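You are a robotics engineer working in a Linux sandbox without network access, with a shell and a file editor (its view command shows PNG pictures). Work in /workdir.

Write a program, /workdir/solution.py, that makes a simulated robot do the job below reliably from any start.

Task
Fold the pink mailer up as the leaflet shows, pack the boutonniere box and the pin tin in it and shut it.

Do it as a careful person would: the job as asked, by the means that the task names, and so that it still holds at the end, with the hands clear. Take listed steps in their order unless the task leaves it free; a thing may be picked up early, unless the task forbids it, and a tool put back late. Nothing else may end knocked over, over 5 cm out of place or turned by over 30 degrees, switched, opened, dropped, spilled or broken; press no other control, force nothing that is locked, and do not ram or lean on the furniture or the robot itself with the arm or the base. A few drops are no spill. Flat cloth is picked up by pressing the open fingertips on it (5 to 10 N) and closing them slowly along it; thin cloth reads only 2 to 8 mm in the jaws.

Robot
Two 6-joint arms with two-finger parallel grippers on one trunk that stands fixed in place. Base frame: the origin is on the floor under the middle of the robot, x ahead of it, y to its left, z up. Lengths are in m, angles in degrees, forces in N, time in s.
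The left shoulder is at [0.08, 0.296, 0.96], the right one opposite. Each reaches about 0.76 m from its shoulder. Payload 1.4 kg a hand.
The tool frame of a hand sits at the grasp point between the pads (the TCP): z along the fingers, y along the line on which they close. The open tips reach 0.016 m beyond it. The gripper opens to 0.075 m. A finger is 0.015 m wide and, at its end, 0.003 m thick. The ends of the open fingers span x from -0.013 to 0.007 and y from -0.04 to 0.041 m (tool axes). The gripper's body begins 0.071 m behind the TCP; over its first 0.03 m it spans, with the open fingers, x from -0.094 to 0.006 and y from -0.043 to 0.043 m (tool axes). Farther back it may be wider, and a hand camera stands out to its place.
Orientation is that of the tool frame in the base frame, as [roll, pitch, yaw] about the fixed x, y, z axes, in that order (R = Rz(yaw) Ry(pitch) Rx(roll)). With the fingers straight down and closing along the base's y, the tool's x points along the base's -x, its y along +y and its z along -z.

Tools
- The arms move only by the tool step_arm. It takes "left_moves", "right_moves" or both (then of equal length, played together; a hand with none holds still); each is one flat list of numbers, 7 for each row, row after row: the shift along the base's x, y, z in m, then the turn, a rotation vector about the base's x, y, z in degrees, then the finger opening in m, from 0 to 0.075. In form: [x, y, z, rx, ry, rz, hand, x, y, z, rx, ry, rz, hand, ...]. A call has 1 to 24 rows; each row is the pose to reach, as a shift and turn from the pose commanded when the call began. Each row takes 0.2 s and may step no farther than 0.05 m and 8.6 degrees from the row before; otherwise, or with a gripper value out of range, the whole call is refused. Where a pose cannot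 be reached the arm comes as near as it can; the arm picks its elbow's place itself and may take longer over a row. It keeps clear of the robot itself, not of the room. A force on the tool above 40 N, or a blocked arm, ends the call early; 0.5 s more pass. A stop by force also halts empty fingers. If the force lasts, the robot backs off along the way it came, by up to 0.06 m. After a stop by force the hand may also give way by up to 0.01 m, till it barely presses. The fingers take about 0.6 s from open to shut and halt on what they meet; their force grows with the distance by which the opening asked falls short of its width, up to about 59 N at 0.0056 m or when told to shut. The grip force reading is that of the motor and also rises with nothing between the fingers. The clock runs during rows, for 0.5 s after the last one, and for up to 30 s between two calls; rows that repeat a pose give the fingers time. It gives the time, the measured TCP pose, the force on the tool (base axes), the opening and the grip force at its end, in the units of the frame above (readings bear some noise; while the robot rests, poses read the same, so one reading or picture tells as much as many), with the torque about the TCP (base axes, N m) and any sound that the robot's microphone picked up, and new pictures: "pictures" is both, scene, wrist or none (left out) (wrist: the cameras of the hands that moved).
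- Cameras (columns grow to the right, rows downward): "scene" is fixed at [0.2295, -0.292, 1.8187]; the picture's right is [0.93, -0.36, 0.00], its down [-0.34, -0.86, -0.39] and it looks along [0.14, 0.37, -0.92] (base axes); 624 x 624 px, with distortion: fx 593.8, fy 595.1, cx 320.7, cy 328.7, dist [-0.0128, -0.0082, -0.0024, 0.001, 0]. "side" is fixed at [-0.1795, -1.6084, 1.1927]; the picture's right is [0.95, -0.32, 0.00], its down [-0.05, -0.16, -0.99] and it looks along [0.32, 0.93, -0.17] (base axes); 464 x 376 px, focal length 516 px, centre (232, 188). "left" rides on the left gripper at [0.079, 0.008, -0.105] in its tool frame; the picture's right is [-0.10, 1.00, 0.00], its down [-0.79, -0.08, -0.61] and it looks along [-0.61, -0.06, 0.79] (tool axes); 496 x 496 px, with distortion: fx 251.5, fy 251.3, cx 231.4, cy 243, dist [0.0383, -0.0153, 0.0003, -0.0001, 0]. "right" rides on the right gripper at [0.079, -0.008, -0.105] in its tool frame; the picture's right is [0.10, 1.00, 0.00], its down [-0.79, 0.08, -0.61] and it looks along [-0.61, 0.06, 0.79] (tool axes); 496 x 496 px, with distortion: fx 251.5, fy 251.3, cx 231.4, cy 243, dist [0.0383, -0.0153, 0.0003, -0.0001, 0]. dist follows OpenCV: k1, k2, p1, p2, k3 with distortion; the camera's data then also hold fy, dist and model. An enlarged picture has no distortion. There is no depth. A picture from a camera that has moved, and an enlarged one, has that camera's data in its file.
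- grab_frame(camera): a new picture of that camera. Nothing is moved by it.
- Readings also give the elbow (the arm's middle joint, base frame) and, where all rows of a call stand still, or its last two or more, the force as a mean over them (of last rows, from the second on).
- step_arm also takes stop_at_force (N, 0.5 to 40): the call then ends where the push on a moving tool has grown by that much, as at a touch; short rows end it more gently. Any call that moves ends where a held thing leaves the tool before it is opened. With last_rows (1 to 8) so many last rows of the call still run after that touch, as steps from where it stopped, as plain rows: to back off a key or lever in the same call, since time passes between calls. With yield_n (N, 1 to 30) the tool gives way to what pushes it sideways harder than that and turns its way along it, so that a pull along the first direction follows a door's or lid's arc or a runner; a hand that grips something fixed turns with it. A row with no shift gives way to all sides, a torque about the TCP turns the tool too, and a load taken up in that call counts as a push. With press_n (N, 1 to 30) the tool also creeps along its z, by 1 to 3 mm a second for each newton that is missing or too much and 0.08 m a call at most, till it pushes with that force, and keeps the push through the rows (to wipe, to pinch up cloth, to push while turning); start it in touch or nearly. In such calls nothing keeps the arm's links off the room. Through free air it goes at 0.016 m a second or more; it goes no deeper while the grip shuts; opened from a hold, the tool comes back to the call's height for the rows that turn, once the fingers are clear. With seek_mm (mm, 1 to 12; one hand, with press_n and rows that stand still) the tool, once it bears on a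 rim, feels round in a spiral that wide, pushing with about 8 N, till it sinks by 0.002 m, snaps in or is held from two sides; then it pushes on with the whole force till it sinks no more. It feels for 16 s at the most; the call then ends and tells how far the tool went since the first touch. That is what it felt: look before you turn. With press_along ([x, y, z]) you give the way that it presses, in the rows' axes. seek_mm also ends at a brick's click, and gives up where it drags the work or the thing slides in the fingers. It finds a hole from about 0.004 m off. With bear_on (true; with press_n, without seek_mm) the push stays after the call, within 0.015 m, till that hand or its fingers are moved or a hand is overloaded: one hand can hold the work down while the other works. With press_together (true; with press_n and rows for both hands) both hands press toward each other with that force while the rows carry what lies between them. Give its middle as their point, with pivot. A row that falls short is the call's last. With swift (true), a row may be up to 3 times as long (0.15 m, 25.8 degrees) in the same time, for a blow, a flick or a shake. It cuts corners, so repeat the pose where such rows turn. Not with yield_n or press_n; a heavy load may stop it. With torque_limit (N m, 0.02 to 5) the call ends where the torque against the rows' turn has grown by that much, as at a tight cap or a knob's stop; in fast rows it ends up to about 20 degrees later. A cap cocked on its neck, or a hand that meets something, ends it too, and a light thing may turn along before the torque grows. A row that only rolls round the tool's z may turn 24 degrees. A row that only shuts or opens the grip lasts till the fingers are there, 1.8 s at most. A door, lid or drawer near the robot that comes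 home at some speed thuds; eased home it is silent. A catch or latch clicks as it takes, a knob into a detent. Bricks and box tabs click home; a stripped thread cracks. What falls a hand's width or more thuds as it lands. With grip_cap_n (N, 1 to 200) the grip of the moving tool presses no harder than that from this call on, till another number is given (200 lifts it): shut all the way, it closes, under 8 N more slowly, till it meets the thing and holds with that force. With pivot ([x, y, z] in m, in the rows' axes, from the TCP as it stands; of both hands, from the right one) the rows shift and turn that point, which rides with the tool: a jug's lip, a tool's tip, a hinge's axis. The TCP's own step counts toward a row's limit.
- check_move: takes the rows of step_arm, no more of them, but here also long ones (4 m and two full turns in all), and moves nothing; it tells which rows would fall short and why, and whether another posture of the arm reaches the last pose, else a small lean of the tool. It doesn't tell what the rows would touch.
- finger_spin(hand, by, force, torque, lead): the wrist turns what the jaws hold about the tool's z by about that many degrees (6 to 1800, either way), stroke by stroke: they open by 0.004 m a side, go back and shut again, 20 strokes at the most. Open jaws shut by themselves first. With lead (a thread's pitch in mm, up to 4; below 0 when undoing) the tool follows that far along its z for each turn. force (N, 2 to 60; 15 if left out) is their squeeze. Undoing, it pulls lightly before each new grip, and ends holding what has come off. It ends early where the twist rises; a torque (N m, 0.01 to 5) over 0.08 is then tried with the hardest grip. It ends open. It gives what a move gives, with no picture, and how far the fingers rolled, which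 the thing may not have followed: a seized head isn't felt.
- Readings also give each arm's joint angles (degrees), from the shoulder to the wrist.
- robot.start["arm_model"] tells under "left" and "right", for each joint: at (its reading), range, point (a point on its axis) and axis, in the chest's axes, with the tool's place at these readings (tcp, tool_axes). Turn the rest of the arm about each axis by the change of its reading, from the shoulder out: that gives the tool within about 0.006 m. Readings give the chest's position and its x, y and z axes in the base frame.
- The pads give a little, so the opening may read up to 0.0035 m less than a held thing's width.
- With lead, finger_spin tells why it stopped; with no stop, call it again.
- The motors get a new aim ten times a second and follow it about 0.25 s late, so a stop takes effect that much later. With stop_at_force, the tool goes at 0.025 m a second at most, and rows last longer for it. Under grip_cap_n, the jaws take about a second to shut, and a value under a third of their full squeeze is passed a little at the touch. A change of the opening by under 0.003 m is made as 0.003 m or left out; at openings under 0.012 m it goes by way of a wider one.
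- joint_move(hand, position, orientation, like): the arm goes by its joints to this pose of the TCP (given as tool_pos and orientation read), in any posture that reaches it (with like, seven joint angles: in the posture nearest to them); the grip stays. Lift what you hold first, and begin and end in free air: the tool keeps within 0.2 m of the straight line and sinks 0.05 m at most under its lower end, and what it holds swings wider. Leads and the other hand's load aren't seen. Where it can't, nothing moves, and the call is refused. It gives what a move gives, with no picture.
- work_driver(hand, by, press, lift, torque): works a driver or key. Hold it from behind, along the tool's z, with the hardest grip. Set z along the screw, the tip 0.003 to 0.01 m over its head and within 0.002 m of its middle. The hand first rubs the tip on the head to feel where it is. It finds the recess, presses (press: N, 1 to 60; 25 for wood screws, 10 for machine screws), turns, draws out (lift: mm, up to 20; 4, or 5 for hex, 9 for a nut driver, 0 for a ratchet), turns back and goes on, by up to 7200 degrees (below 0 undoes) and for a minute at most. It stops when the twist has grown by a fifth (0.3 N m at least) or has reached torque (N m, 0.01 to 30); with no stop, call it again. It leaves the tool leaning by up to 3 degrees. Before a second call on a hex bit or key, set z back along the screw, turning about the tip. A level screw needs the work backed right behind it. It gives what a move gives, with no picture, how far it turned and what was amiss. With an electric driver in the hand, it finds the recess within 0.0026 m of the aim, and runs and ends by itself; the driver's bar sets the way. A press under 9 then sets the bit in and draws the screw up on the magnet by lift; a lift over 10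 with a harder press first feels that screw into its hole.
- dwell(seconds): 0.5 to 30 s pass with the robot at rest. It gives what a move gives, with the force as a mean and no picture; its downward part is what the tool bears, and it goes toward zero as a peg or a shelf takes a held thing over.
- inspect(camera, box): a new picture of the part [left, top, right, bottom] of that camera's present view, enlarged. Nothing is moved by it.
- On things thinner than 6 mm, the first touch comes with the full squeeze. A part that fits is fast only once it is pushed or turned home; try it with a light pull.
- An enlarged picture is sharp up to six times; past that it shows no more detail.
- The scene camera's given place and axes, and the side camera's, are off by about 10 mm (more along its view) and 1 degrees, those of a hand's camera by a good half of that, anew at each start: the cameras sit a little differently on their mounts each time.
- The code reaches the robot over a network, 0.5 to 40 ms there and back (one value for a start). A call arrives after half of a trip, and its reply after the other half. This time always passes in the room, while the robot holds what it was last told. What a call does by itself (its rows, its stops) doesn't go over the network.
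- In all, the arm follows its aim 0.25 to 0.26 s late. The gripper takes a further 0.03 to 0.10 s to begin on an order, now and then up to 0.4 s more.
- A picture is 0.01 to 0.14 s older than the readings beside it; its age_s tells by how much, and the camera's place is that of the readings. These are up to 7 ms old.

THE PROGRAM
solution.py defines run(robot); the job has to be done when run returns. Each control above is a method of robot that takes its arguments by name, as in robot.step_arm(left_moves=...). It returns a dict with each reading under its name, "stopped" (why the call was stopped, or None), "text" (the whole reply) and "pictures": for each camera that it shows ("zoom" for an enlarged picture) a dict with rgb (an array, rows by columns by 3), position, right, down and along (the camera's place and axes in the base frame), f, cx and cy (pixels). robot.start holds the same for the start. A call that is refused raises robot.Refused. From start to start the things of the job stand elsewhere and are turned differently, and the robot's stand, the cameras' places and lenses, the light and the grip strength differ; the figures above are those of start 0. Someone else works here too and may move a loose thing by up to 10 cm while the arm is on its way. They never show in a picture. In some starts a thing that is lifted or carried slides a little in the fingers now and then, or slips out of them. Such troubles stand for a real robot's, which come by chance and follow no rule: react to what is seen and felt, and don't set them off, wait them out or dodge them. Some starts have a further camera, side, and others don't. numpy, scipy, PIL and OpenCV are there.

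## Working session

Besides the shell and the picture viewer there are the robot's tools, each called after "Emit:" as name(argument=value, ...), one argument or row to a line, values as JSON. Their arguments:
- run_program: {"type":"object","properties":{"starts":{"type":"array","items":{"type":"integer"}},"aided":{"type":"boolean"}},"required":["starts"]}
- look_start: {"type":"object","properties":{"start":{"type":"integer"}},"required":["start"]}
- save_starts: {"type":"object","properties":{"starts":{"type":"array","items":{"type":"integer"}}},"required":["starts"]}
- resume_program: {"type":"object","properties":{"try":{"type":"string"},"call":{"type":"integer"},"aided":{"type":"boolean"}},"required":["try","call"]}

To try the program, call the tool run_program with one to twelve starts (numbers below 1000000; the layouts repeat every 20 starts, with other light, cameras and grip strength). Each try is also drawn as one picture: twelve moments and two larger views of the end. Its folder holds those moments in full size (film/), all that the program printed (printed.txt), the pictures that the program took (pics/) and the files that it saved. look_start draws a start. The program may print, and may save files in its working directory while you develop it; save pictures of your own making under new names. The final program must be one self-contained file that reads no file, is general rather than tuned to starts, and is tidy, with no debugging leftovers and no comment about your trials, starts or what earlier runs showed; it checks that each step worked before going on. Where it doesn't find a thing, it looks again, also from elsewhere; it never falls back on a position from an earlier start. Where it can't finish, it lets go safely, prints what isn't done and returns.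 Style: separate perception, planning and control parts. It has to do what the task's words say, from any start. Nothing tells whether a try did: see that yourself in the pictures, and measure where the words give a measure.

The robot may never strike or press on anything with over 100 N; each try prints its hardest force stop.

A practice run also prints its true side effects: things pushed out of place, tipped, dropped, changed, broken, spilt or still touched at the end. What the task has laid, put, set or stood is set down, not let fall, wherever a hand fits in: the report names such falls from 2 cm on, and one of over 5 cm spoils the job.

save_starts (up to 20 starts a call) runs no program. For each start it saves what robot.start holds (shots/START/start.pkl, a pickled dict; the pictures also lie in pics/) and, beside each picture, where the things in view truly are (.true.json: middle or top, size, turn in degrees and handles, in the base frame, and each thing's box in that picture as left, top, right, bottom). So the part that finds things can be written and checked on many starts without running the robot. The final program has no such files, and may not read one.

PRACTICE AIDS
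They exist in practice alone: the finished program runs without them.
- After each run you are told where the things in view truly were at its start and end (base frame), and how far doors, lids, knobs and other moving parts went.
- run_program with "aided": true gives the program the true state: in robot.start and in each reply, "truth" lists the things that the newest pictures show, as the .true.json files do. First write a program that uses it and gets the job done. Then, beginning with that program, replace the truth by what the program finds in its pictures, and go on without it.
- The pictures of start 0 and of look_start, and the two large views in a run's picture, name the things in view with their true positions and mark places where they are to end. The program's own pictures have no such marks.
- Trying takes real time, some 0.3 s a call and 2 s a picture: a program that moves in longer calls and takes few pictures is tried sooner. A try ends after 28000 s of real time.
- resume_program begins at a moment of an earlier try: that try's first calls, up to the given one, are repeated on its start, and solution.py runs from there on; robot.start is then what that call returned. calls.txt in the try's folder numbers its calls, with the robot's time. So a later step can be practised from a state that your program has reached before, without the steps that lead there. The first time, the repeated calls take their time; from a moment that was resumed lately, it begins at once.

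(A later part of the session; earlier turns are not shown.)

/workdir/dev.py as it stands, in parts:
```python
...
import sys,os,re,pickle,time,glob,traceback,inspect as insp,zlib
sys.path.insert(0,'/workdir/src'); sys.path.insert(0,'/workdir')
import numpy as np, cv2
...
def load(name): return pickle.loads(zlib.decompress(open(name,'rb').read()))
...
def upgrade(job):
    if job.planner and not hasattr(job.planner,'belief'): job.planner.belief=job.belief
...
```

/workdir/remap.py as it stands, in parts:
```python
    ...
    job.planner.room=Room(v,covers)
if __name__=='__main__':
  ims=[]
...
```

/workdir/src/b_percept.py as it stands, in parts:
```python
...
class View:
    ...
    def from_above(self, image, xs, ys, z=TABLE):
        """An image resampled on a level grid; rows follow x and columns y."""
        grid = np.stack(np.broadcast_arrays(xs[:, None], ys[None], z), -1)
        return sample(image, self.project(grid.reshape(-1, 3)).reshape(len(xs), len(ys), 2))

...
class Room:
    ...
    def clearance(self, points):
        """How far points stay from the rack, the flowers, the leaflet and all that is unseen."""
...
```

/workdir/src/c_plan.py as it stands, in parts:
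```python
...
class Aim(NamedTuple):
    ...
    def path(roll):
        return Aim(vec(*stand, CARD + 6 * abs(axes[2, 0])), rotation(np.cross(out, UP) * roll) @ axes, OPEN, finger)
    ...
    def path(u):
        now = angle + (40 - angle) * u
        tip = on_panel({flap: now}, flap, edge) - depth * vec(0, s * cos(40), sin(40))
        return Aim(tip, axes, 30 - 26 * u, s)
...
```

Emit:
run_program(
  starts=[2,3,9,10,11,13,15,16,18,19],
)

```text
start 2: the program ran to its end; ended at 21 s after 14 calls; force stops 0; side effects: none; picture: runs/072_start2/film.png
truly, at the start (base frame, m): pink mailer middle [0.298, 0.032, 0.731], turned -97.0 degrees; boutonniere box middle [0.458, -0.185, 0.742], turned -48.0 degrees; pink mailer inside top [0.302, 0.031, 0.733], turned -97.0 degrees; pin tin middle [0.448, 0.316, 0.739], turned 1.0 degrees; short red rose middle [0.286, 0.559, 0.808], turned -90.0 degrees; short cream rose middle [0.286, 0.483, 0.808], turned -90.0 degrees; short red rose middle [0.196, 0.559, 0.808], turned -90.0 degrees; short cream rose middle [0.196, 0.483, 0.808], turned -90.0 degrees; rose rack middle [0.24, 0.522, 0.755], turned -90.0 degrees; tube cap middle [0.24, 0.682, 0.736], turned -90.0 degrees; tube cap middle [0.24, 0.742, 0.736], turned -90.0 degrees; hat box middle [0.42, 0.772, 0.779], turned -90.0 degrees; pink mailer right inner wall middle [0.275, -0.159, 0.731], turned to 0.0 degrees (shut 90.0, open 0.0); pink mailer left inner wall middle [0.322, 0.223, 0.731], turned to 0.0 degrees (shut 90.0, open 0.0); pink mailer right wall top middle [0.279, -0.124, 0.731], turned to 0.0 degrees (shut 90.0, open 0.0); pink mailer left wall top middle [0.318, 0.188, 0.731], turned to 0.0 degrees (shut 90.0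, open 0.0)
truly, at the end (base frame, m): pink mailer middle [0.298, 0.032, 0.731], turned -97.0 degrees; boutonniere box middle [0.458, -0.185, 0.742], turned -48.0 degrees; pink mailer inside top [0.302, 0.031, 0.733], turned -97.0 degrees; pin tin middle [0.448, 0.316, 0.739], turned 1.0 degrees; pink mailer left inner wall middle [0.322, 0.223, 0.731], turned to 0.0 degrees (shut 90.0, open 0.0); pink mailer left wall top middle [0.318, 0.188, 0.731], turned to 0.0 degrees (shut 90.0, open 0.0); pink mailer left outer wall middle [0.313, 0.152, 0.731], turned to -0.0 degrees (shut 90.0, open 0.0); pink mailer left back ear middle [0.399, 0.13, 0.731], turned to 0.0 degrees (shut 90.0, open 0.0); pink mailer right inner wall middle [0.275, -0.159, 0.731], turned to 0.0 degrees (shut 90.0, open 0.0); pink mailer right wall top middle [0.279, -0.124, 0.731], turned to 0.0 degrees (shut 90.0, open 0.0); pink mailer right back ear middle [0.372, -0.088, 0.731], turned to 0.0 degrees (shut 90.0, open 0.0); pink mailer left lid wing middle [0.486, 0.11, 0.731], turned to 0.0 degrees (shut 90.0, open 0.0); pink mailer left front ear middle [0.225, 0.152, 0.731], turned to -0.0 degrees (shut 90.0, open 0.0); pink mailer right lid wing middle [0.461, -0.09, 0.731], turned to 0.0 degrees (shut 90.0, open 0.0); pink mailer right outer wall middle [0.283, -0.088, 0.731], turned to -0.0 degrees (shut 90.0, open 0.0); short cream rose middle [0.286, 0.483, 0.808], turned -90.0 degrees
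truly, parts that move: pink mailer right inner wall turns from 90 (shut) to 0 (open) degrees: 0 at the start, 0 to 0 on the way, 0 at the end; pink mailer left inner wall turns from 90 (shut) to 0 (open) degrees: 0 at the start, 0 to 0 on the way, 0 at the end; pink mailer right wall top turns from 90 (shut) to 0 (open) degrees: 0 at the start, 0 to 0 on the way, 0 at the end; pink mailer left wall top turns from 90 (shut) to 0 (open) degrees: 0 at the start, 0 to 0 on the way, 0 at the end; pink mailer left outer wall turns from 90 (shut) to 0 (open) degrees: -0 at the start, -0 to -0 on the way, -0 at the end; pink mailer left back ear turns from 90 (shut) to 0 (open) degrees: 0 at the start, 0 to 0 on the way, 0 at the end; pink mailer right back ear turns from 90 (shut) to 0 (open) degrees: 0 at the start, 0 to 0 on the way, 0 at the end; pink mailer right outer wall turns from 90 (shut) to 0 (open) degrees: -0 at the start, -0 to -0 on the way, -0 at the end
ok [301.5  36.4  -6.1] d

start 3: the program ran to its end; ended at 22 s after 14 calls; force stops 0; side effects: none; picture: runs/072_start3/film.png
truly, at the start (base frame, m): pink mailer middle [0.357, -0.023, 0.731], turned -95.0 degrees; boutonniere box middle [0.467, -0.245, 0.742], turned 132.0 degrees; pink mailer inside top [0.361, -0.023, 0.733], turned -95.0 degrees; pin tin middle [0.489, 0.353, 0.739], turned 49.0 degrees; pink mailer left wall top middle [0.371, 0.134, 0.731], turned to 0.0 degrees (shut 90.0, open 0.0); pink mailer left inner wall middle [0.374, 0.169, 0.731], turned to 0.0 degrees (shut 90.0, open 0.0); pink mailer left outer wall middle [0.368, 0.098, 0.731], turned to -0.0 degrees (shut 90.0, open 0.0); pink mailer left front ear middle [0.279, 0.095, 0.731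], turned to -0.0 degrees (shut 90.0, open 0.0); pink mailer left back ear middle [0.454, 0.079, 0.731], turned to 0.0 degrees (shut 90.0, open 0.0); short cream rose middle [0.336, 0.383, 0.808], turned -90.0 degrees; short cream rose middle [0.246, 0.383, 0.808], turned -90.0 degrees; pink mailer front wall middle [0.269, -0.015, 0.731], turned to 0.0 degrees (shut 90.0, open 0.0); pink mailer left lid wing middle [0.542, 0.062, 0.731], turned to 0.0 degrees (shut 90.0, open 0.0); pink mailer back wall middle [0.446, -0.031, 0.731], turned to -0.0 degrees (shut 90.0, open 0.0); short red rose middle [0.336, 0.459, 0.808], turned -90.0 degrees; pink mailer lid middle [0.533, -0.038, 0.731], turned to -0.0 degrees (shut 90.0, open 0.0)
truly, at the end (base frame, m): pink mailer middle [0.357, -0.023, 0.731], turned -95.0 degrees; boutonniere box middle [0.467, -0.245, 0.742], turned 132.0 degrees; pink mailer inside top [0.361, -0.023, 0.733], turned -95.0 degrees; pin tin middle [0.489, 0.353, 0.739], turned 49.0 degrees; short cream rose middle [0.336, 0.383, 0.808], turned -90.0 degrees; pink mailer right inner wall middle [0.34, -0.214, 0.731], turned to 0.0 degrees (shut 90.0, open 0.0); pink mailer left inner wall middle [0.374, 0.169, 0.731], turned to 0.0 degrees (shut 90.0, open 0.0); pink mailer right wall top middle [0.343, -0.179, 0.731], turned to 0.0 degrees (shut 90.0, open 0.0); pink mailer right outer wall middle [0.346, -0.143, 0.731], turned to -0.0 degrees (shut 90.0, open 0.0); pink mailer left wall top middle [0.371, 0.134, 0.731], turned to 0.0 degrees (shut 90.0, open 0.0); short cream rose middle [0.246, 0.383, 0.808], turned -90.0 degrees; pink mailer right back ear middle [0.434, -0.14, 0.731], turned to 0.0 degrees (shut 90.0, open 0.0); pink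 mailer left outer wall middle [0.368, 0.098, 0.731], turned to -0.0 degrees (shut 90.0, open 0.0); short red rose middle [0.336, 0.459, 0.808], turned -90.0 degrees; pink mailer right front ear middle [0.26, -0.124, 0.731], turned to -0.0 degrees (shut 90.0, open 0.0); pink mailer left back ear middle [0.454, 0.079, 0.731], turned to 0.0 degrees (shut 90.0, open 0.0)
truly, parts that move: pink mailer left wall top turns from 90 (shut) to 0 (open) degrees: 0 at the start, 0 to 0 on the way, 0 at the end; pink mailer left inner wall turns from 90 (shut) to 0 (open) degrees: 0 at the start, 0 to 0 on the way, 0 at the end; pink mailer left outer wall turns from 90 (shut) to 0 (open) degrees: -0 at the start, -0 to -0 on the way, -0 at the end; pink mailer left front ear turns from 90 (shut) to 0 (open) degrees: -0 at the start, -0 to -0 on the way, -0 at the end; pink mailer left back ear turns from 90 (shut) to 0 (open) degrees: 0 at the start, 0 to 0 on the way, 0 at the end; pink mailer front wall turns from 90 (shut) to 0 (open) degrees: 0 at the start, 0 to 0 on the way, 0 at the end; pink mailer left lid wing turns from 90 (shut) to 0 (open) degrees: 0 at the start, 0 to 0 on the way, 0 at the end; pink mailer back wall turns from 90 (shut) to 0 (open) degrees: -0 at the start, -0 to -0 on the way, -0 at the end
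ok [355.2 -18.4  -4.5] d

start 9: the program ran to its end; ended at 22 s after 14 calls; force stops 0; side effects: none; picture: runs/072_start9/film.png
truly, at the start (base frame, m): pink mailer middle [0.3, 0.096, 0.731], turned -94.0 degrees; boutonniere box middle [0.432, -0.177, 0.742], turned -165.0 degrees; pink mailer inside top [0.304, 0.096, 0.733], turned -94.0 degrees; pin tin middle [0.28, 0.375, 0.739], turned -76.0 degrees; pink mailer left wall top middle [0.311, 0.252, 0.731], turned to 0.0 degrees (shut 90.0, open 0.0); pink mailer left inner wall middle [0.313, 0.287, 0.731], turned to 0.0 degrees (shut 90.0, open 0.0); pink mailer left outer wall middle [0.309, 0.217, 0.731], turned to -0.0 degrees (shut 90.0, open 0.0); short cream rose middle [0.336, 0.483, 0.808], turned -90.0 degrees; pink mailer left back ear middle [0.395, 0.2, 0.731], turned to 0.0 degrees (shut 90.0, open 0.0); short cream rose middle [0.246, 0.483, 0.808], turned -90.0 degrees; pink mailer left front ear middle [0.22, 0.212, 0.731], turned to -0.0 degrees (shut 90.0, open 0.0); pink mailer left lid wing middle [0.483, 0.185, 0.731], turned to 0.0 degrees (shut 90.0, open 0.0); pink mailer back wall middle [0.389, 0.09, 0.731], turned to -0.0 degrees (shut 90.0, open 0.0); pink mailer front wall middle [0.212, 0.102, 0.731], turned to 0.0 degrees (shut 90.0, open 0.0); short red rose middle [0.336, 0.559, 0.808], turned -90.0 degrees; pink mailer lid middle [0.476, 0.084, 0.731], turned to -0.0 degrees (shut 90.0, open 0.0)
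truly, at the end (base frame, m): pink mailer middle [0.3, 0.096, 0.731], turned -94.0 degrees; boutonniere box middle [0.432, -0.177, 0.742], turned -165.0 degrees; pink mailer inside top [0.304, 0.096, 0.733], turned -94.0 degrees; pin tin middle [0.28, 0.375, 0.739], turned -76.0 degrees; pink mailer left back ear middle [0.395, 0.2, 0.731], turned to 0.0 degrees (shut 90.0, open 0.0); pink mailer left wall top middle [0.311, 0.252, 0.731], turned to 0.0 degrees (shut 90.0, open 0.0); pink mailer left outer wall middle [0.309, 0.217, 0.731], turned to -0.0 degrees (shut 90.0, open 0.0); pink mailer left inner wall middle [0.313, 0.287, 0.731], turned to 0.0 degrees (shut 90.0, open 0.0); pink mailer left lid wing middle [0.483, 0.185, 0.731], turned to 0.0 degrees (shut 90.0, open 0.0); pink mailer back wall middle [0.389, 0.09, 0.731], turned to -0.0 degrees (shut 90.0, open 0.0); pink mailer left front ear middle [0.22, 0.212, 0.731], turned to -0.0 degrees (shut 90.0, open 0.0); pink mailer right inner wall middle [0.287, -0.096, 0.731], turned to 0.0 degrees (shut 90.0, open 0.0); pink mailer lid middle [0.476, 0.084, 0.731], turned to -0.0 degrees (shut 90.0, open 0.0); short cream rose middle [0.336, 0.483, 0.808], turned -90.0 degrees; pink mailer right wall top middle [0.29, -0.061, 0.731], turned to 0.0 degrees (shut 90.0, open 0.0); pink mailer front wall middle [0.212, 0.102, 0.731], turned to 0.0 degrees (shut 90.0, open 0.0)
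truly, parts that move: pink mailer left wall top turns from 90 (shut) to 0 (open) degrees: 0 at the start, 0 to 0 on the way, 0 at the end; pink mailer left inner wall turns from 90 (shut) to 0 (open) degrees: 0 at the start, 0 to 0 on the way, 0 at the end; pink mailer left outer wall turns from 90 (shut) to 0 (open) degrees: -0 at the start, -0 to -0 on the way, -0 at the end; pink mailer left back ear turns from 90 (shut) to 0 (open) degrees: 0 at the start, 0 to 0 on the way, 0 at the end; pink mailer left front ear turns from 90 (shut) to 0 (open) degrees: -0 at the start, -0 to -0 on the way, -0 at the end; pink mailer left lid wing turns from 90 (shut) to 0 (open) degrees: 0 at the start, 0 to 0 on the way, 0 at the end; pink mailer back wall turns from 90 (shut) to 0 (open) degrees: -0 at the start, -0 to -0 on the way, -0 at the end; pink mailer front wall turns from 90 (shut) to 0 (open) degrees: 0 at the start, 0 to 0 on the way, 0 at the end
ok [298.6  94.4  -4.4] d

start 10: the program ran to its end; ended at 22 s after 14 calls; force stops 0; side effects: none; picture: runs/072_start10/film.png
truly, at the start (base frame, m): pink mailer middle [0.317, 0.058, 0.731], turned -116.0 degrees; boutonniere box middle [0.242, -0.27, 0.742], turned 94.0 degrees; pink mailer inside top [0.321, 0.056, 0.733], turned -116.0 degrees; pin tin middle [0.494, 0.301, 0.739], turned 105.0 degrees; short red rose middle [0.336, 0.459, 0.808], turned -90.0 degrees; short red rose middle [0.246, 0.459, 0.808], turned -90.0 degrees; short cream rose middle [0.336, 0.383, 0.808], turned -90.0 degrees; tube cap middle [0.29, 0.583, 0.736], turned -90.0 degrees; short cream rose middle [0.246, 0.383, 0.808], turned -90.0 degrees; pink mailer right back ear middle [0.349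, -0.079, 0.731], turned to 0.0 degrees (shut 90.0, open 0.0); tube cap middle [0.29, 0.643, 0.736], turned -90.0 degrees; pink mailer right outer wall middle [0.265, -0.051, 0.731], turned to -0.0 degrees (shut 90.0, open 0.0); pink mailer right wall top middle [0.249, -0.084, 0.731], turned to 0.0 degrees (shut 90.0, open 0.0); pink mailer right inner wall middle [0.234, -0.115, 0.731], turned to 0.0 degrees (shut 90.0, open 0.0); rose rack middle [0.29, 0.422, 0.755], turned -90.0 degrees; pink mailer right lid wing middle [0.433, -0.11, 0.731], turned to 0.0 degrees (shut 90.0, open 0.0)
truly, at the end (base frame, m): pink mailer middle [0.317, 0.058, 0.731], turned -116.0 degrees; boutonniere box middle [0.242, -0.27, 0.742], turned 94.0 degrees; pink mailer inside top [0.321, 0.056, 0.733], turned -116.0 degrees; pin tin middle [0.494, 0.301, 0.739], turned 105.0 degrees; short cream rose middle [0.336, 0.383, 0.808], turned -90.0 degrees; pink mailer left inner wall middle [0.4, 0.231, 0.731], turned to 0.0 degrees (shut 90.0, open 0.0); pink mailer left wall top middle [0.385, 0.199, 0.731], turned to 0.0 degrees (shut 90.0, open 0.0); pink mailer left outer wall middle [0.37, 0.167, 0.731], turned to -0.0 degrees (shut 90.0, open 0.0); short cream rose middle [0.246, 0.383, 0.808], turned -90.0 degrees; pink mailer left front ear middle [0.286, 0.195, 0.731], turned to -0.0 degrees (shut 90.0, open 0.0); pink mailer right lid wing middle [0.433, -0.11, 0.731], turned to 0.0 degrees (shut 90.0, open 0.0); pink mailer left back ear middle [0.444, 0.119, 0.731], turned to 0.0 degrees (shut 90.0, open 0.0); short red rose middle [0.336, 0.459, 0.808], turned -90.0 degrees; pink mailer right back ear middle [0.349, -0.079, 0.731], turned to 0.0 degrees (shut 90.0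, open 0.0); pink mailer right inner wall middle [0.234, -0.115, 0.731], turned to 0.0 degrees (shut 90.0, open 0.0); rose rack middle [0.29, 0.422, 0.755], turned -90.0 degrees
truly, parts that move: pink mailer right back ear turns from 90 (shut) to 0 (open) degrees: 0 at the start, 0 to 0 on the way, 0 at the end; pink mailer right outer wall turns from 90 (shut) to 0 (open) degrees: -0 at the start, -0 to -0 on the way, -0 at the end; pink mailer right wall top turns from 90 (shut) to 0 (open) degrees: 0 at the start, 0 to 0 on the way, 0 at the end; pink mailer right inner wall turns from 90 (shut) to 0 (open) degrees: 0 at the start, 0 to 0 on the way, 0 at the end; pink mailer right lid wing turns from 90 (shut) to 0 (open) degrees: 0 at the start, 0 to 0 on the way, 0 at the end; pink mailer left wall top turns from 90 (shut) to 0 (open) degrees: 0 at the start, 0 to 0 on the way, 0 at the end; pink mailer left outer wall turns from 90 (shut) to 0 (open) degrees: -0 at the start, -0 to -0 on the way, -0 at the end; pink mailer left inner wall turns from 90 (shut) to 0 (open) degrees: 0 at the start, 0 to 0 on the way, 0 at the end
ok [327.7  56.4 -26. ] d

start 11: the program ran to its end; ended at 22 s after 14 calls; force stops 0; side effects: none; picture: runs/072_start11/film.png
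truly, at the start (base frame, m): pink mailer middle [0.31, 0.022, 0.731], turned -104.0 degrees; boutonniere box middle [0.46, -0.26, 0.742], turned -63.0 degrees; pink mailer inside top [0.314, 0.021, 0.733], turned -104.0 degrees; pin tin middle [0.546, 0.275, 0.739], turned -1.0 degrees; short cream rose middle [0.246, 0.433, 0.808], turned -90.0 degrees; short red rose middle [0.246, 0.509, 0.808], turned -90.0 degrees; short cream rose middle [0.336, 0.433, 0.808], turned -90.0 degrees; short red rose middle [0.336, 0.509, 0.808], turned -90.0 degrees; rose rack middle [0.29, 0.472, 0.755], turned -90.0 degrees; pink mailer right outer wall middle [0.28, -0.095, 0.731], turned to -0.0 degrees (shut 90.0, open 0.0); pink mailer right wall top middle [0.271, -0.13, 0.731], turned to 0.0 degrees (shut 90.0, open 0.0); pink mailer right front ear middle [0.198, -0.063, 0.731], turned to -0.0 degrees (shut 90.0, open 0.0); pink mailer right inner wall middle [0.262, -0.164, 0.731], turned to 0.0 degrees (shut 90.0, open 0.0); pink mailer right back ear middle [0.368, -0.106, 0.731], turned to 0.0 degrees (shut 90.0, open 0.0); tube cap middle [0.29, 0.632, 0.736], turned -90.0 degrees; pink mailer front wall middle [0.224, 0.044, 0.731], turned to 0.0 degrees (shut 90.0, open 0.0)
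truly, at the end (base frame, m): pink mailer middle [0.31, 0.022, 0.731], turned -104.0 degrees; boutonniere box middle [0.46, -0.26, 0.742], turned -63.0 degrees; pink mailer inside top [0.314, 0.021, 0.733], turned -104.0 degrees; pin tin middle [0.546, 0.275, 0.739], turned -1.0 degrees; pink mailer left inner wall middle [0.358, 0.208, 0.731], turned to 0.0 degrees (shut 90.0, open 0.0); pink mailer left wall top middle [0.349, 0.174, 0.731], turned to 0.0 degrees (shut 90.0, open 0.0); short cream rose middle [0.336, 0.433, 0.808], turned -90.0 degrees; pink mailer left outer wall middle [0.34, 0.139, 0.731], turned to -0.0 degrees (shut 90.0, open 0.0); pink mailer right back ear middle [0.368, -0.106, 0.731], turned to 0.0 degrees (shut 90.0, open 0.0); pink mailer right lid wing middle [0.456, -0.12, 0.731], turned to 0.0 degrees (shut 90.0, open 0.0); pink mailer left back ear middle [0.422, 0.107, 0.731], turned to 0.0 degrees (shut 90.0, open 0.0); pink mailer right inner wall middle [0.262, -0.164, 0.731], turned to 0.0 degrees (shut 90.0, open 0.0); pink mailer right wall top middle [0.271, -0.13, 0.731], turned to 0.0 degrees (shut 90.0, open 0.0); pink mailer left front ear middle [0.252, 0.15, 0.731], turned to -0.0 degrees (shut 90.0, open 0.0); short cream rose middle [0.246, 0.433, 0.808], turned -90.0 degrees; pink mailer right outer wall middle [0.28, -0.095, 0.731], turned to -0.0 degrees (shut 90.0, open 0.0)
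truly, parts that move: pink mailer right outer wall turns from 90 (shut) to 0 (open) degrees: -0 at the start, -0 to -0 on the way, -0 at the end; pink mailer right wall top turns from 90 (shut) to 0 (open) degrees: 0 at the start, 0 to 0 on the way, 0 at the end; pink mailer right front ear turns from 90 (shut) to 0 (open) degrees: -0 at the start, -0 to -0 on the way, -0 at the end; pink mailer right inner wall turns from 90 (shut) to 0 (open) degrees: 0 at the start, 0 to 0 on the way, 0 at the end; pink mailer right back ear turns from 90 (shut) to 0 (open) degrees: 0 at the start, 0 to 0 on the way, 0 at the end; pink mailer front wall turns from 90 (shut) to 0 (open) degrees: 0 at the start, 0 to 0 on the way, 0 at the end; pink mailer left inner wall turns from 90 (shut) to 0 (open) degrees: 0 at the start, 0 to 0 on the way, 0 at the end; pink mailer left wall top turns from 90 (shut) to 0 (open) degrees: 0 at the start, 0 to 0 on the way, 0 at the end
ok [300.7  17.6 -14.6] d

start 13: the program ran to its end; ended at 23 s after 14 calls; force stops 0; side effects: none; picture: runs/072_start13/film.png
truly, at the start (base frame, m): pink mailer middle [0.394, -0.077, 0.731], turned -64.0 degrees; boutonniere box middle [0.489, -0.34, 0.742], turned 12.0 degrees; pink mailer inside top [0.397, -0.075, 0.733], turned -64.0 degrees; pin tin middle [0.59, 0.391, 0.739], turned -145.0 degrees; short red rose middle [0.296, 0.459, 0.808], turned -90.0 degrees; short cream rose middle [0.296, 0.383, 0.808], turned -90.0 degrees; short red rose middle [0.386, 0.459, 0.808], turned -90.0 degrees; short cream rose middle [0.386, 0.383, 0.808], turned -90.0 degrees; pink mailer right front ear middle [0.364, -0.214, 0.731], turned to -0.0 degrees (shut 90.0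, open 0.0); pink mailer front wall middle [0.314, -0.116, 0.731], turned to 0.0 degrees (shut 90.0, open 0.0); rose rack middle [0.34, 0.422, 0.755], turned -90.0 degrees; pink mailer right outer wall middle [0.447, -0.185, 0.731], turned to -0.0 degrees (shut 90.0, open 0.0); pink mailer right wall top middle [0.463, -0.217, 0.731], turned to 0.0 degrees (shut 90.0, open 0.0); pink mailer right inner wall middle [0.479, -0.249, 0.731], turned to 0.0 degrees (shut 90.0, open 0.0); pink mailer right back ear middle [0.521, -0.136, 0.731], turned to 0.0 degrees (shut 90.0, open 0.0); pink mailer back wall middle [0.473, -0.037, 0.731], turned to -0.0 degrees (shut 90.0, open 0.0)
truly, at the end (base frame, m): pink mailer middle [0.394, -0.077, 0.731], turned -64.0 degrees; boutonniere box middle [0.489, -0.34, 0.742], turned 12.0 degrees; pink mailer inside top [0.397, -0.075, 0.733], turned -64.0 degrees; pin tin middle [0.59, 0.391, 0.739], turned -145.0 degrees; short cream rose middle [0.386, 0.383, 0.808], turned -90.0 degrees; pink mailer right front ear middle [0.364, -0.214, 0.731], turned to -0.0 degrees (shut 90.0, open 0.0); short cream rose middle [0.296, 0.383, 0.808], turned -90.0 degrees; pink mailer right outer wall middle [0.447, -0.185, 0.731], turned to -0.0 degrees (shut 90.0, open 0.0); pink mailer right wall top middle [0.463, -0.217, 0.731], turned to 0.0 degrees (shut 90.0, open 0.0); pink mailer right inner wall middle [0.479, -0.249, 0.731], turned to 0.0 degrees (shut 90.0, open 0.0); pink mailer front wall middle [0.314, -0.116, 0.731], turned to 0.0 degrees (shut 90.0, open 0.0); pink mailer left inner wall middle [0.308, 0.096, 0.731], turned to 0.0 degrees (shut 90.0, open 0.0); short red rose middle [0.386, 0.459, 0.808], turned -90.0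 degrees; pink mailer left back ear middle [0.423, 0.061, 0.731], turned to 0.0 degrees (shut 90.0, open 0.0); pink mailer left wall top middle [0.324, 0.064, 0.731], turned to 0.0 degrees (shut 90.0, open 0.0); short red rose middle [0.296, 0.459, 0.808], turned -90.0 degrees
truly, parts that move: pink mailer right front ear turns from 90 (shut) to 0 (open) degrees: -0 at the start, -0 to -0 on the way, -0 at the end; pink mailer front wall turns from 90 (shut) to 0 (open) degrees: 0 at the start, 0 to 0 on the way, 0 at the end; pink mailer right outer wall turns from 90 (shut) to 0 (open) degrees: -0 at the start, -0 to -0 on the way, -0 at the end; pink mailer right wall top turns from 90 (shut) to 0 (open) degrees: 0 at the start, 0 to 0 on the way, 0 at the end; pink mailer right inner wall turns from 90 (shut) to 0 (open) degrees: 0 at the start, 0 to 0 on the way, 0 at the end; pink mailer right back ear turns from 90 (shut) to 0 (open) degrees: 0 at the start, 0 to 0 on the way, 0 at the end; pink mailer back wall turns from 90 (shut) to 0 (open) degrees: -0 at the start, -0 to -0 on the way, -0 at the end; pink mailer left inner wall turns from 90 (shut) to 0 (open) degrees: 0 at the start, 0 to 0 on the way, 0 at the end
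ok [395.7 -69.5  27.4] d

start 15: the program ran to its end; ended at 22 s after 14 calls; force stops 0; side effects: none; picture: runs/072_start15/film.png
truly, at the start (base frame, m): pink mailer middle [0.259, 0.01, 0.731], turned -77.0 degrees; boutonniere box middle [0.512, -0.202, 0.742], turned -52.0 degrees; pink mailer inside top [0.263, 0.011, 0.733], turned -77.0 degrees; pin tin middle [0.408, 0.294, 0.739], turned -126.0 degrees; pink mailer right inner wall middle [0.303, -0.177, 0.731], turned to 0.0 degrees (shut 90.0, open 0.0); pink mailer right wall top middle [0.295, -0.143, 0.731], turned to 0.0 degrees (shut 90.0, open 0.0); pink mailer right back ear middle [0.37, -0.077, 0.731], turned to 0.0 degrees (shut 90.0, open 0.0); pink mailer right outer wall middle [0.287, -0.108, 0.731], turned to -0.0 degrees (shut 90.0, open 0.0); pink mailer right lid wing middle [0.454, -0.048, 0.731], turned to 0.0 degrees (shut 90.0, open 0.0); pink mailer right front ear middle [0.199, -0.117, 0.731], turned to -0.0 degrees (shut 90.0, open 0.0); pink mailer left back ear middle [0.32, 0.137, 0.731], turned to 0.0 degrees (shut 90.0, open 0.0); pink mailer back wall middle [0.346, 0.03, 0.731], turned to -0.0 degrees (shut 90.0, open 0.0); pink mailer left outer wall middle [0.232, 0.128, 0.731], turned to -0.0 degrees (shut 90.0, open 0.0); pink mailer left wall top middle [0.224, 0.163, 0.731], turned to 0.0 degrees (shut 90.0, open 0.0); pink mailer left inner wall middle [0.216, 0.197, 0.731], turned to 0.0 degrees (shut 90.0, open 0.0); pink mailer left lid wing middle [0.408, 0.149, 0.731], turned to 0.0 degrees (shut 90.0, open 0.0)
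truly, at the end (base frame, m): pink mailer middle [0.259, 0.01, 0.731], turned -77.0 degrees; boutonniere box middle [0.512, -0.202, 0.742], turned -52.0 degrees; pink mailer inside top [0.263, 0.011, 0.733], turned -77.0 degrees; pin tin middle [0.408, 0.294, 0.739], turned -126.0 degrees; pink mailer right inner wall middle [0.303, -0.177, 0.731], turned to 0.0 degrees (shut 90.0, open 0.0); pink mailer left lid wing middle [0.408, 0.149, 0.731], turned to 0.0 degrees (shut 90.0, open 0.0); pink mailer left back ear middle [0.32, 0.137, 0.731], turned to 0.0 degrees (shut 90.0, open 0.0); short cream rose middle [0.286, 0.433, 0.808], turned -90.0 degrees; pink mailer right wall top middle [0.295, -0.143, 0.731], turned to 0.0 degrees (shut 90.0, open 0.0); pink mailer right back ear middle [0.37, -0.077, 0.731], turned to 0.0 degrees (shut 90.0, open 0.0); pink mailer right outer wall middle [0.287, -0.108, 0.731], turned to -0.0 degrees (shut 90.0, open 0.0); pink mailer left inner wall middle [0.216, 0.197, 0.731], turned to 0.0 degrees (shut 90.0, open 0.0); pink mailer left wall top middle [0.224, 0.163, 0.731], turned to 0.0 degrees (shut 90.0, open 0.0); pink mailer left outer wall middle [0.232, 0.128, 0.731], turned to -0.0 degrees (shut 90.0, open 0.0); short cream rose middle [0.196, 0.433, 0.808], turned -90.0 degrees; pink mailer right lid wing middle [0.454, -0.048, 0.731], turned to 0.0 degrees (shut 90.0, open 0.0)
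truly, parts that move: pink mailer right inner wall turns from 90 (shut) to 0 (open) degrees: 0 at the start, 0 to 0 on the way, 0 at the end; pink mailer right wall top turns from 90 (shut) to 0 (open) degrees: 0 at the start, 0 to 0 on the way, 0 at the end; pink mailer right back ear turns from 90 (shut) to 0 (open) degrees: 0 at the start, 0 to 0 on the way, 0 at the end; pink mailer right outer wall turns from 90 (shut) to 0 (open) degrees: -0 at the start, -0 to -0 on the way, -0 at the end; pink mailer right lid wing turns from 90 (shut) to 0 (open) degrees: 0 at the start, 0 to 0 on the way, 0 at the end; pink mailer right front ear turns from 90 (shut) to 0 (open) degrees: -0 at the start, -0 to -0 on the way, -0 at the end; pink mailer left back ear turns from 90 (shut) to 0 (open) degrees: 0 at the start, 0 to 0 on the way, 0 at the end; pink mailer back wall turns from 90 (shut) to 0 (open) degrees: -0 at the start, -0 to -0 on the way, -0 at the end
ok [261.9   7.1  11.9] d

start 16: the program ran to its end; ended at 23 s after 14 calls; force stops 0; side effects: none; picture: runs/072_start16/film.png
truly, at the start (base frame, m): pink mailer middle [0.337, 0.03, 0.731], turned -81.0 degrees; boutonniere box middle [0.492, -0.272, 0.742], turned -147.0 degrees; pink mailer inside top [0.341, 0.03, 0.733], turned -81.0 degrees; pin tin middle [0.476, 0.327, 0.739], turned -133.0 degrees; short red rose middle [0.336, 0.459, 0.808], turned -90.0 degrees; short red rose middle [0.246, 0.459, 0.808], turned -90.0 degrees; short cream rose middle [0.336, 0.383, 0.808], turned -90.0 degrees; short cream rose middle [0.246, 0.383, 0.808], turned -90.0 degrees; tube cap middle [0.29, 0.583, 0.736], turned -90.0 degrees; pink mailer right wall top middle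 [0.361, -0.125, 0.731], turned to 0.0 degrees (shut 90.0, open 0.0); pink mailer right outer wall middle [0.356, -0.09, 0.731], turned to -0.0 degrees (shut 90.0, open 0.0); pink mailer right front ear middle [0.268, -0.093, 0.731], turned to -0.0 degrees (shut 90.0, open 0.0); pink mailer right inner wall middle [0.367, -0.16, 0.731], turned to 0.0 degrees (shut 90.0, open 0.0); rose rack middle [0.29, 0.422, 0.755], turned -90.0 degrees; tube cap middle [0.29, 0.643, 0.736], turned -90.0 degrees; pink mailer right back ear middle [0.441, -0.065, 0.731], turned to 0.0 degrees (shut 90.0, open 0.0)
truly, at the end (base frame, m): pink mailer middle [0.337, 0.03, 0.731], turned -81.0 degrees; boutonniere box middle [0.492, -0.272, 0.742], turned -147.0 degrees; pink mailer inside top [0.341, 0.03, 0.733], turned -81.0 degrees; pin tin middle [0.476, 0.327, 0.739], turned -133.0 degrees; short cream rose middle [0.336, 0.383, 0.808], turned -90.0 degrees; pink mailer right inner wall middle [0.367, -0.16, 0.731], turned to 0.0 degrees (shut 90.0, open 0.0); pink mailer left inner wall middle [0.307, 0.219, 0.731], turned to 0.0 degrees (shut 90.0, open 0.0); pink mailer left back ear middle [0.406, 0.152, 0.731], turned to 0.0 degrees (shut 90.0, open 0.0); pink mailer left wall top middle [0.312, 0.185, 0.731], turned to 0.0 degrees (shut 90.0, open 0.0); short cream rose middle [0.246, 0.383, 0.808], turned -90.0 degrees; pink mailer left outer wall middle [0.318, 0.149, 0.731], turned to -0.0 degrees (shut 90.0, open 0.0); pink mailer right wall top middle [0.361, -0.125, 0.731], turned to 0.0 degrees (shut 90.0, open 0.0); pink mailer left lid wing middle [0.496, 0.157, 0.731], turned to 0.0 degrees (shut 90.0, open 0.0); short red rose middle [0.336, 0.459, 0.808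], turned -90.0 degrees; pink mailer right outer wall middle [0.356, -0.09, 0.731], turned to -0.0 degrees (shut 90.0, open 0.0); pink mailer right back ear middle [0.441, -0.065, 0.731], turned to 0.0 degrees (shut 90.0, open 0.0)
truly, parts that move: pink mailer right wall top turns from 90 (shut) to 0 (open) degrees: 0 at the start, 0 to 0 on the way, 0 at the end; pink mailer right outer wall turns from 90 (shut) to 0 (open) degrees: -0 at the start, -0 to -0 on the way, -0 at the end; pink mailer right front ear turns from 90 (shut) to 0 (open) degrees: -0 at the start, -0 to -0 on the way, -0 at the end; pink mailer right inner wall turns from 90 (shut) to 0 (open) degrees: 0 at the start, 0 to 0 on the way, 0 at the end; pink mailer right back ear turns from 90 (shut) to 0 (open) degrees: 0 at the start, 0 to 0 on the way, 0 at the end; pink mailer left wall top turns from 90 (shut) to 0 (open) degrees: 0 at the start, 0 to 0 on the way, 0 at the end; pink mailer left inner wall turns from 90 (shut) to 0 (open) degrees: 0 at the start, 0 to 0 on the way, 0 at the end; pink mailer left back ear turns from 90 (shut) to 0 (open) degrees: 0 at the start, 0 to 0 on the way, 0 at the end
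ok [324.4  29.9   8.6] d

start 18: the program ran to its end; ended at 23 s after 14 calls; force stops 0; side effects: none; picture: runs/072_start18/film.png
truly, at the start (base frame, m): pink mailer middle [0.278, 0.032, 0.731], turned -99.0 degrees; boutonniere box middle [0.492, -0.182, 0.742], turned -115.0 degrees; pink mailer inside top [0.282, 0.031, 0.733], turned -99.0 degrees; pin tin middle [0.246, 0.363, 0.739], turned 129.0 degrees; pink mailer right outer wall middle [0.259, -0.088, 0.731], turned to -0.0 degrees (shut 90.0, open 0.0); pink mailer left inner wall middle [0.31, 0.221, 0.731], turned to 0.0 degrees (shut 90.0, open 0.0); pink mailer left wall top middle [0.304, 0.187, 0.731], turned to 0.0 degrees (shut 90.0, open 0.0); pink mailer right wall top middle [0.253, -0.123, 0.731], turned to 0.0 degrees (shut 90.0, open 0.0); pink mailer right back ear middle [0.347, -0.091, 0.731], turned to 0.0 degrees (shut 90.0, open 0.0); pink mailer left outer wall middle [0.298, 0.151, 0.731], turned to -0.0 degrees (shut 90.0, open 0.0); pink mailer right front ear middle [0.174, -0.063, 0.731], turned to -0.0 degrees (shut 90.0, open 0.0); pink mailer right inner wall middle [0.247, -0.158, 0.731], turned to 0.0 degrees (shut 90.0, open 0.0); pink mailer back wall middle [0.366, 0.017, 0.731], turned to -0.0 degrees (shut 90.0, open 0.0); pink mailer left back ear middle [0.383, 0.126, 0.731], turned to 0.0 degrees (shut 90.0, open 0.0); pink mailer front wall middle [0.191, 0.046, 0.731], turned to 0.0 degrees (shut 90.0, open 0.0); pink mailer left front ear middle [0.21, 0.155, 0.731], turned to -0.0 degrees (shut 90.0, open 0.0)
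truly, at the end (base frame, m): pink mailer middle [0.278, 0.032, 0.731], turned -99.0 degrees; boutonniere box middle [0.492, -0.182, 0.742], turned -115.0 degrees; pink mailer inside top [0.282, 0.031, 0.733], turned -99.0 degrees; pin tin middle [0.246, 0.363, 0.739], turned 129.0 degrees; pink mailer left inner wall middle [0.31, 0.221, 0.731], turned to 0.0 degrees (shut 90.0, open 0.0); pink mailer left wall top middle [0.304, 0.187, 0.731], turned to 0.0 degrees (shut 90.0, open 0.0); pink mailer left back ear middle [0.383, 0.126, 0.731], turned to 0.0 degrees (shut 90.0, open 0.0); pink mailer left outer wall middle [0.298, 0.151, 0.731], turned to -0.0 degrees (shut 90.0, open 0.0); pink mailer right lid wing middle [0.436, -0.097, 0.731], turned to 0.0 degrees (shut 90.0, open 0.0); pink mailer right back ear middle [0.347, -0.091, 0.731], turned to 0.0 degrees (shut 90.0, open 0.0); pink mailer right inner wall middle [0.247, -0.158, 0.731], turned to 0.0 degrees (shut 90.0, open 0.0); pink mailer left lid wing middle [0.469, 0.103, 0.731], turned to 0.0 degrees (shut 90.0, open 0.0); pink mailer right wall top middle [0.253, -0.123, 0.731], turned to 0.0 degrees (shut 90.0, open 0.0); short cream rose middle [0.286, 0.483, 0.808], turned -90.0 degrees; pink mailer left front ear middle [0.21, 0.155, 0.731], turned to -0.0 degrees (shut 90.0, open 0.0); pink mailer right outer wall middle [0.259, -0.088, 0.731], turned to -0.0 degrees (shut 90.0, open 0.0)
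truly, parts that move: pink mailer right outer wall turns from 90 (shut) to 0 (open) degrees: -0 at the start, -0 to -0 on the way, -0 at the end; pink mailer left inner wall turns from 90 (shut) to 0 (open) degrees: 0 at the start, 0 to 0 on the way, 0 at the end; pink mailer left wall top turns from 90 (shut) to 0 (open) degrees: 0 at the start, 0 to 0 on the way, 0 at the end; pink mailer right wall top turns from 90 (shut) to 0 (open) degrees: 0 at the start, 0 to 0 on the way, 0 at the end; pink mailer right back ear turns from 90 (shut) to 0 (open) degrees: 0 at the start, 0 to 0 on the way, 0 at the end; pink mailer left outer wall turns from 90 (shut) to 0 (open) degrees: -0 at the start, -0 to -0 on the way, -0 at the end; pink mailer right front ear turns from 90 (shut) to 0 (open) degrees: -0 at the start, -0 to -0 on the way, -0 at the end; pink mailer right inner wall turns from 90 (shut) to 0 (open) degrees: 0 at the start, 0 to 0 on the way, 0 at the end
ok [276.2  26.  -10.7] d

start 19: the program ran to its end; ended at 22 s after 14 calls; force stops 0; side effects: none; picture: runs/072_start19/film.png
truly, at the start (base frame, m): pink mailer middle [0.387, 0.118, 0.731], turned -123.0 degrees; boutonniere box middle [0.55, -0.2, 0.742], turned -56.0 degrees; pink mailer inside top [0.39, 0.116, 0.733], turned -123.0 degrees; pin tin middle [0.375, 0.327, 0.739], turned 10.0 degrees; pink mailer front wall middle [0.313, 0.167, 0.731], turned to 0.0 degrees (shut 90.0, open 0.0); pink mailer left front ear middle [0.374, 0.258, 0.731], turned to -0.0 degrees (shut 90.0, open 0.0); pink mailer left outer wall middle [0.453, 0.22, 0.731], turned to -0.0 degrees (shut 90.0, open 0.0); pink mailer left wall top middle [0.473, 0.25, 0.731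], turned to 0.0 degrees (shut 90.0, open 0.0); short cream rose middle [0.296, 0.483, 0.808], turned -90.0 degrees; pink mailer right front ear middle [0.253, 0.075, 0.731], turned to -0.0 degrees (shut 90.0, open 0.0); short cream rose middle [0.386, 0.483, 0.808], turned -90.0 degrees; pink mailer left inner wall middle [0.492, 0.279, 0.731], turned to 0.0 degrees (shut 90.0, open 0.0); pink mailer back wall middle [0.462, 0.069, 0.731], turned to -0.0 degrees (shut 90.0, open 0.0); pink mailer right outer wall middle [0.321, 0.017, 0.731], turned to -0.0 degrees (shut 90.0, open 0.0); pink mailer left back ear middle [0.521, 0.162, 0.731], turned to 0.0 degrees (shut 90.0, open 0.0); pink mailer right wall top middle [0.301, -0.013, 0.731], turned to 0.0 degrees (shut 90.0, open 0.0)
truly, at the end (base frame, m): pink mailer middle [0.387, 0.118, 0.731], turned -123.0 degrees; boutonniere box middle [0.55, -0.2, 0.742], turned -56.0 degrees; pink mailer inside top [0.39, 0.116, 0.733], turned -123.0 degrees; pin tin middle [0.375, 0.327, 0.739], turned 10.0 degrees; pink mailer left front ear middle [0.374, 0.258, 0.731], turned to -0.0 degrees (shut 90.0, open 0.0); pink mailer left outer wall middle [0.453, 0.22, 0.731], turned to -0.0 degrees (shut 90.0, open 0.0); pink mailer front wall middle [0.313, 0.167, 0.731], turned to 0.0 degrees (shut 90.0, open 0.0); pink mailer left wall top middle [0.473, 0.25, 0.731], turned to 0.0 degrees (shut 90.0, open 0.0); pink mailer left inner wall middle [0.492, 0.279, 0.731], turned to 0.0 degrees (shut 90.0, open 0.0); pink mailer left back ear middle [0.521, 0.162, 0.731], turned to 0.0 degrees (shut 90.0, open 0.0); short cream rose middle [0.386, 0.483, 0.808], turned -90.0 degrees; pink mailer back wall middle [0.462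, 0.069, 0.731], turned to -0.0 degrees (shut 90.0, open 0.0); short cream rose middle [0.296, 0.483, 0.808], turned -90.0 degrees; pink mailer right front ear middle [0.253, 0.075, 0.731], turned to -0.0 degrees (shut 90.0, open 0.0); pink mailer right lid wing middle [0.479, -0.063, 0.731], turned to 0.0 degrees (shut 90.0, open 0.0); pink mailer right inner wall middle [0.282, -0.042, 0.731], turned to 0.0 degrees (shut 90.0, open 0.0)
truly, parts that move: pink mailer front wall turns from 90 (shut) to 0 (open) degrees: 0 at the start, 0 to 0 on the way, 0 at the end; pink mailer left front ear turns from 90 (shut) to 0 (open) degrees: -0 at the start, -0 to -0 on the way, -0 at the end; pink mailer left outer wall turns from 90 (shut) to 0 (open) degrees: -0 at the start, -0 to -0 on the way, -0 at the end; pink mailer left wall top turns from 90 (shut) to 0 (open) degrees: 0 at the start, 0 to 0 on the way, 0 at the end; pink mailer right front ear turns from 90 (shut) to 0 (open) degrees: -0 at the start, -0 to -0 on the way, -0 at the end; pink mailer left inner wall turns from 90 (shut) to 0 (open) degrees: 0 at the start, 0 to 0 on the way, 0 at the end; pink mailer back wall turns from 90 (shut) to 0 (open) degrees: -0 at the start, -0 to -0 on the way, -0 at the end; pink mailer right outer wall turns from 90 (shut) to 0 (open) degrees: -0 at the start, -0 to -0 on the way, -0 at the end
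ok [391.  120.  -32.5] d
```

```bash
cd /workdir && cat > lay.py <<'E'
import sys,os; sys.path.insert(0,'/workdir')
from dev import *
def ck1(n): return next(f for f in (f'/workdir/runs/072_start{n}/ck1.z',f'/workdir/runs/070_start{n}/ck1.z') if os.path.exists(f))
def job_of(n):
    job=load(ck1(n))[0]; upgrade(job); return job
if __name__=='__main__':
  ims=[]
  for n in range(20):
    job=job_of(n); R=job.planner.room; out=[]
    for y in range(-400,421,100):
        xs=np.arange(480,800,4.); d=R.clearance(np.c_[xs,np.full(len(xs),y),np.full(len(xs),TABLE)]); out.append(int(xs[(d<0).argmax()]) if (d<0).any() else 0)
    print(n,job.planner.home[1],out)
    im=R.view.from_above(R.view.rgb,R.xs,R.ys).astype(np.uint8); im[np.abs(R.distance)<5]=(0,255,255); im=im[::-1,::-1].copy(); cv2.putText(im,str(n),(5,230),0,.8,(255,255,255),2); ims.append(im[20:])
  cv2.imwrite('v/a.png',np.vstack([np.hstack(ims[i*4:i*4+4]) for i in range(5)])[...,::-1])
E
python3 lay.py
```

```text
0 -10.0 [0, 0, 692, 696, 700, 704, 712, 0, 0]
1 -10.0 [0, 0, 0, 720, 716, 708, 704, 708, 0]
2 -10.0 [0, 0, 0, 0, 620, 604, 584, 564, 640]
3 -10.0 [0, 0, 680, 676, 676, 676, 676, 0, 0]
4 -10.0 [0, 0, 740, 676, 664, 652, 636, 644, 0]
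5 -9.0 [0, 0, 0, 0, 636, 616, 588, 564, 592]
6 -10.0 [0, 0, 0, 684, 688, 696, 704, 0, 0]
7 31.0 [0, 0, 0, 0, 632, 644, 660, 672, 748]
8 -10.0 [0, 0, 676, 616, 604, 592, 576, 0, 0]
9 -10.0 [0, 0, 0, 656, 660, 668, 672, 0, 0]
10 -10.0 [0, 680, 668, 672, 680, 684, 0, 776, 736]
11 -10.0 [0, 684, 656, 660, 664, 668, 0, 780, 708]
12 -10.0 [0, 0, 0, 0, 752, 756, 756, 756, 0]
13 -10.0 [0, 0, 0, 724, 712, 700, 684, 748, 0]
14 23.0 [0, 0, 0, 0, 756, 764, 768, 772, 0]
15 -10.0 [0, 684, 0, 616, 612, 608, 604, 600, 792]
16 -10.0 [0, 0, 756, 636, 628, 624, 612, 768, 0]
17 -10.0 [0, 0, 0, 592, 588, 584, 580, 744, 0]
18 -10.0 [0, 0, 596, 600, 604, 608, 616, 0, 0]
19 -10.0 [0, 0, 0, 736, 728, 720, 712, 724, 0]
```

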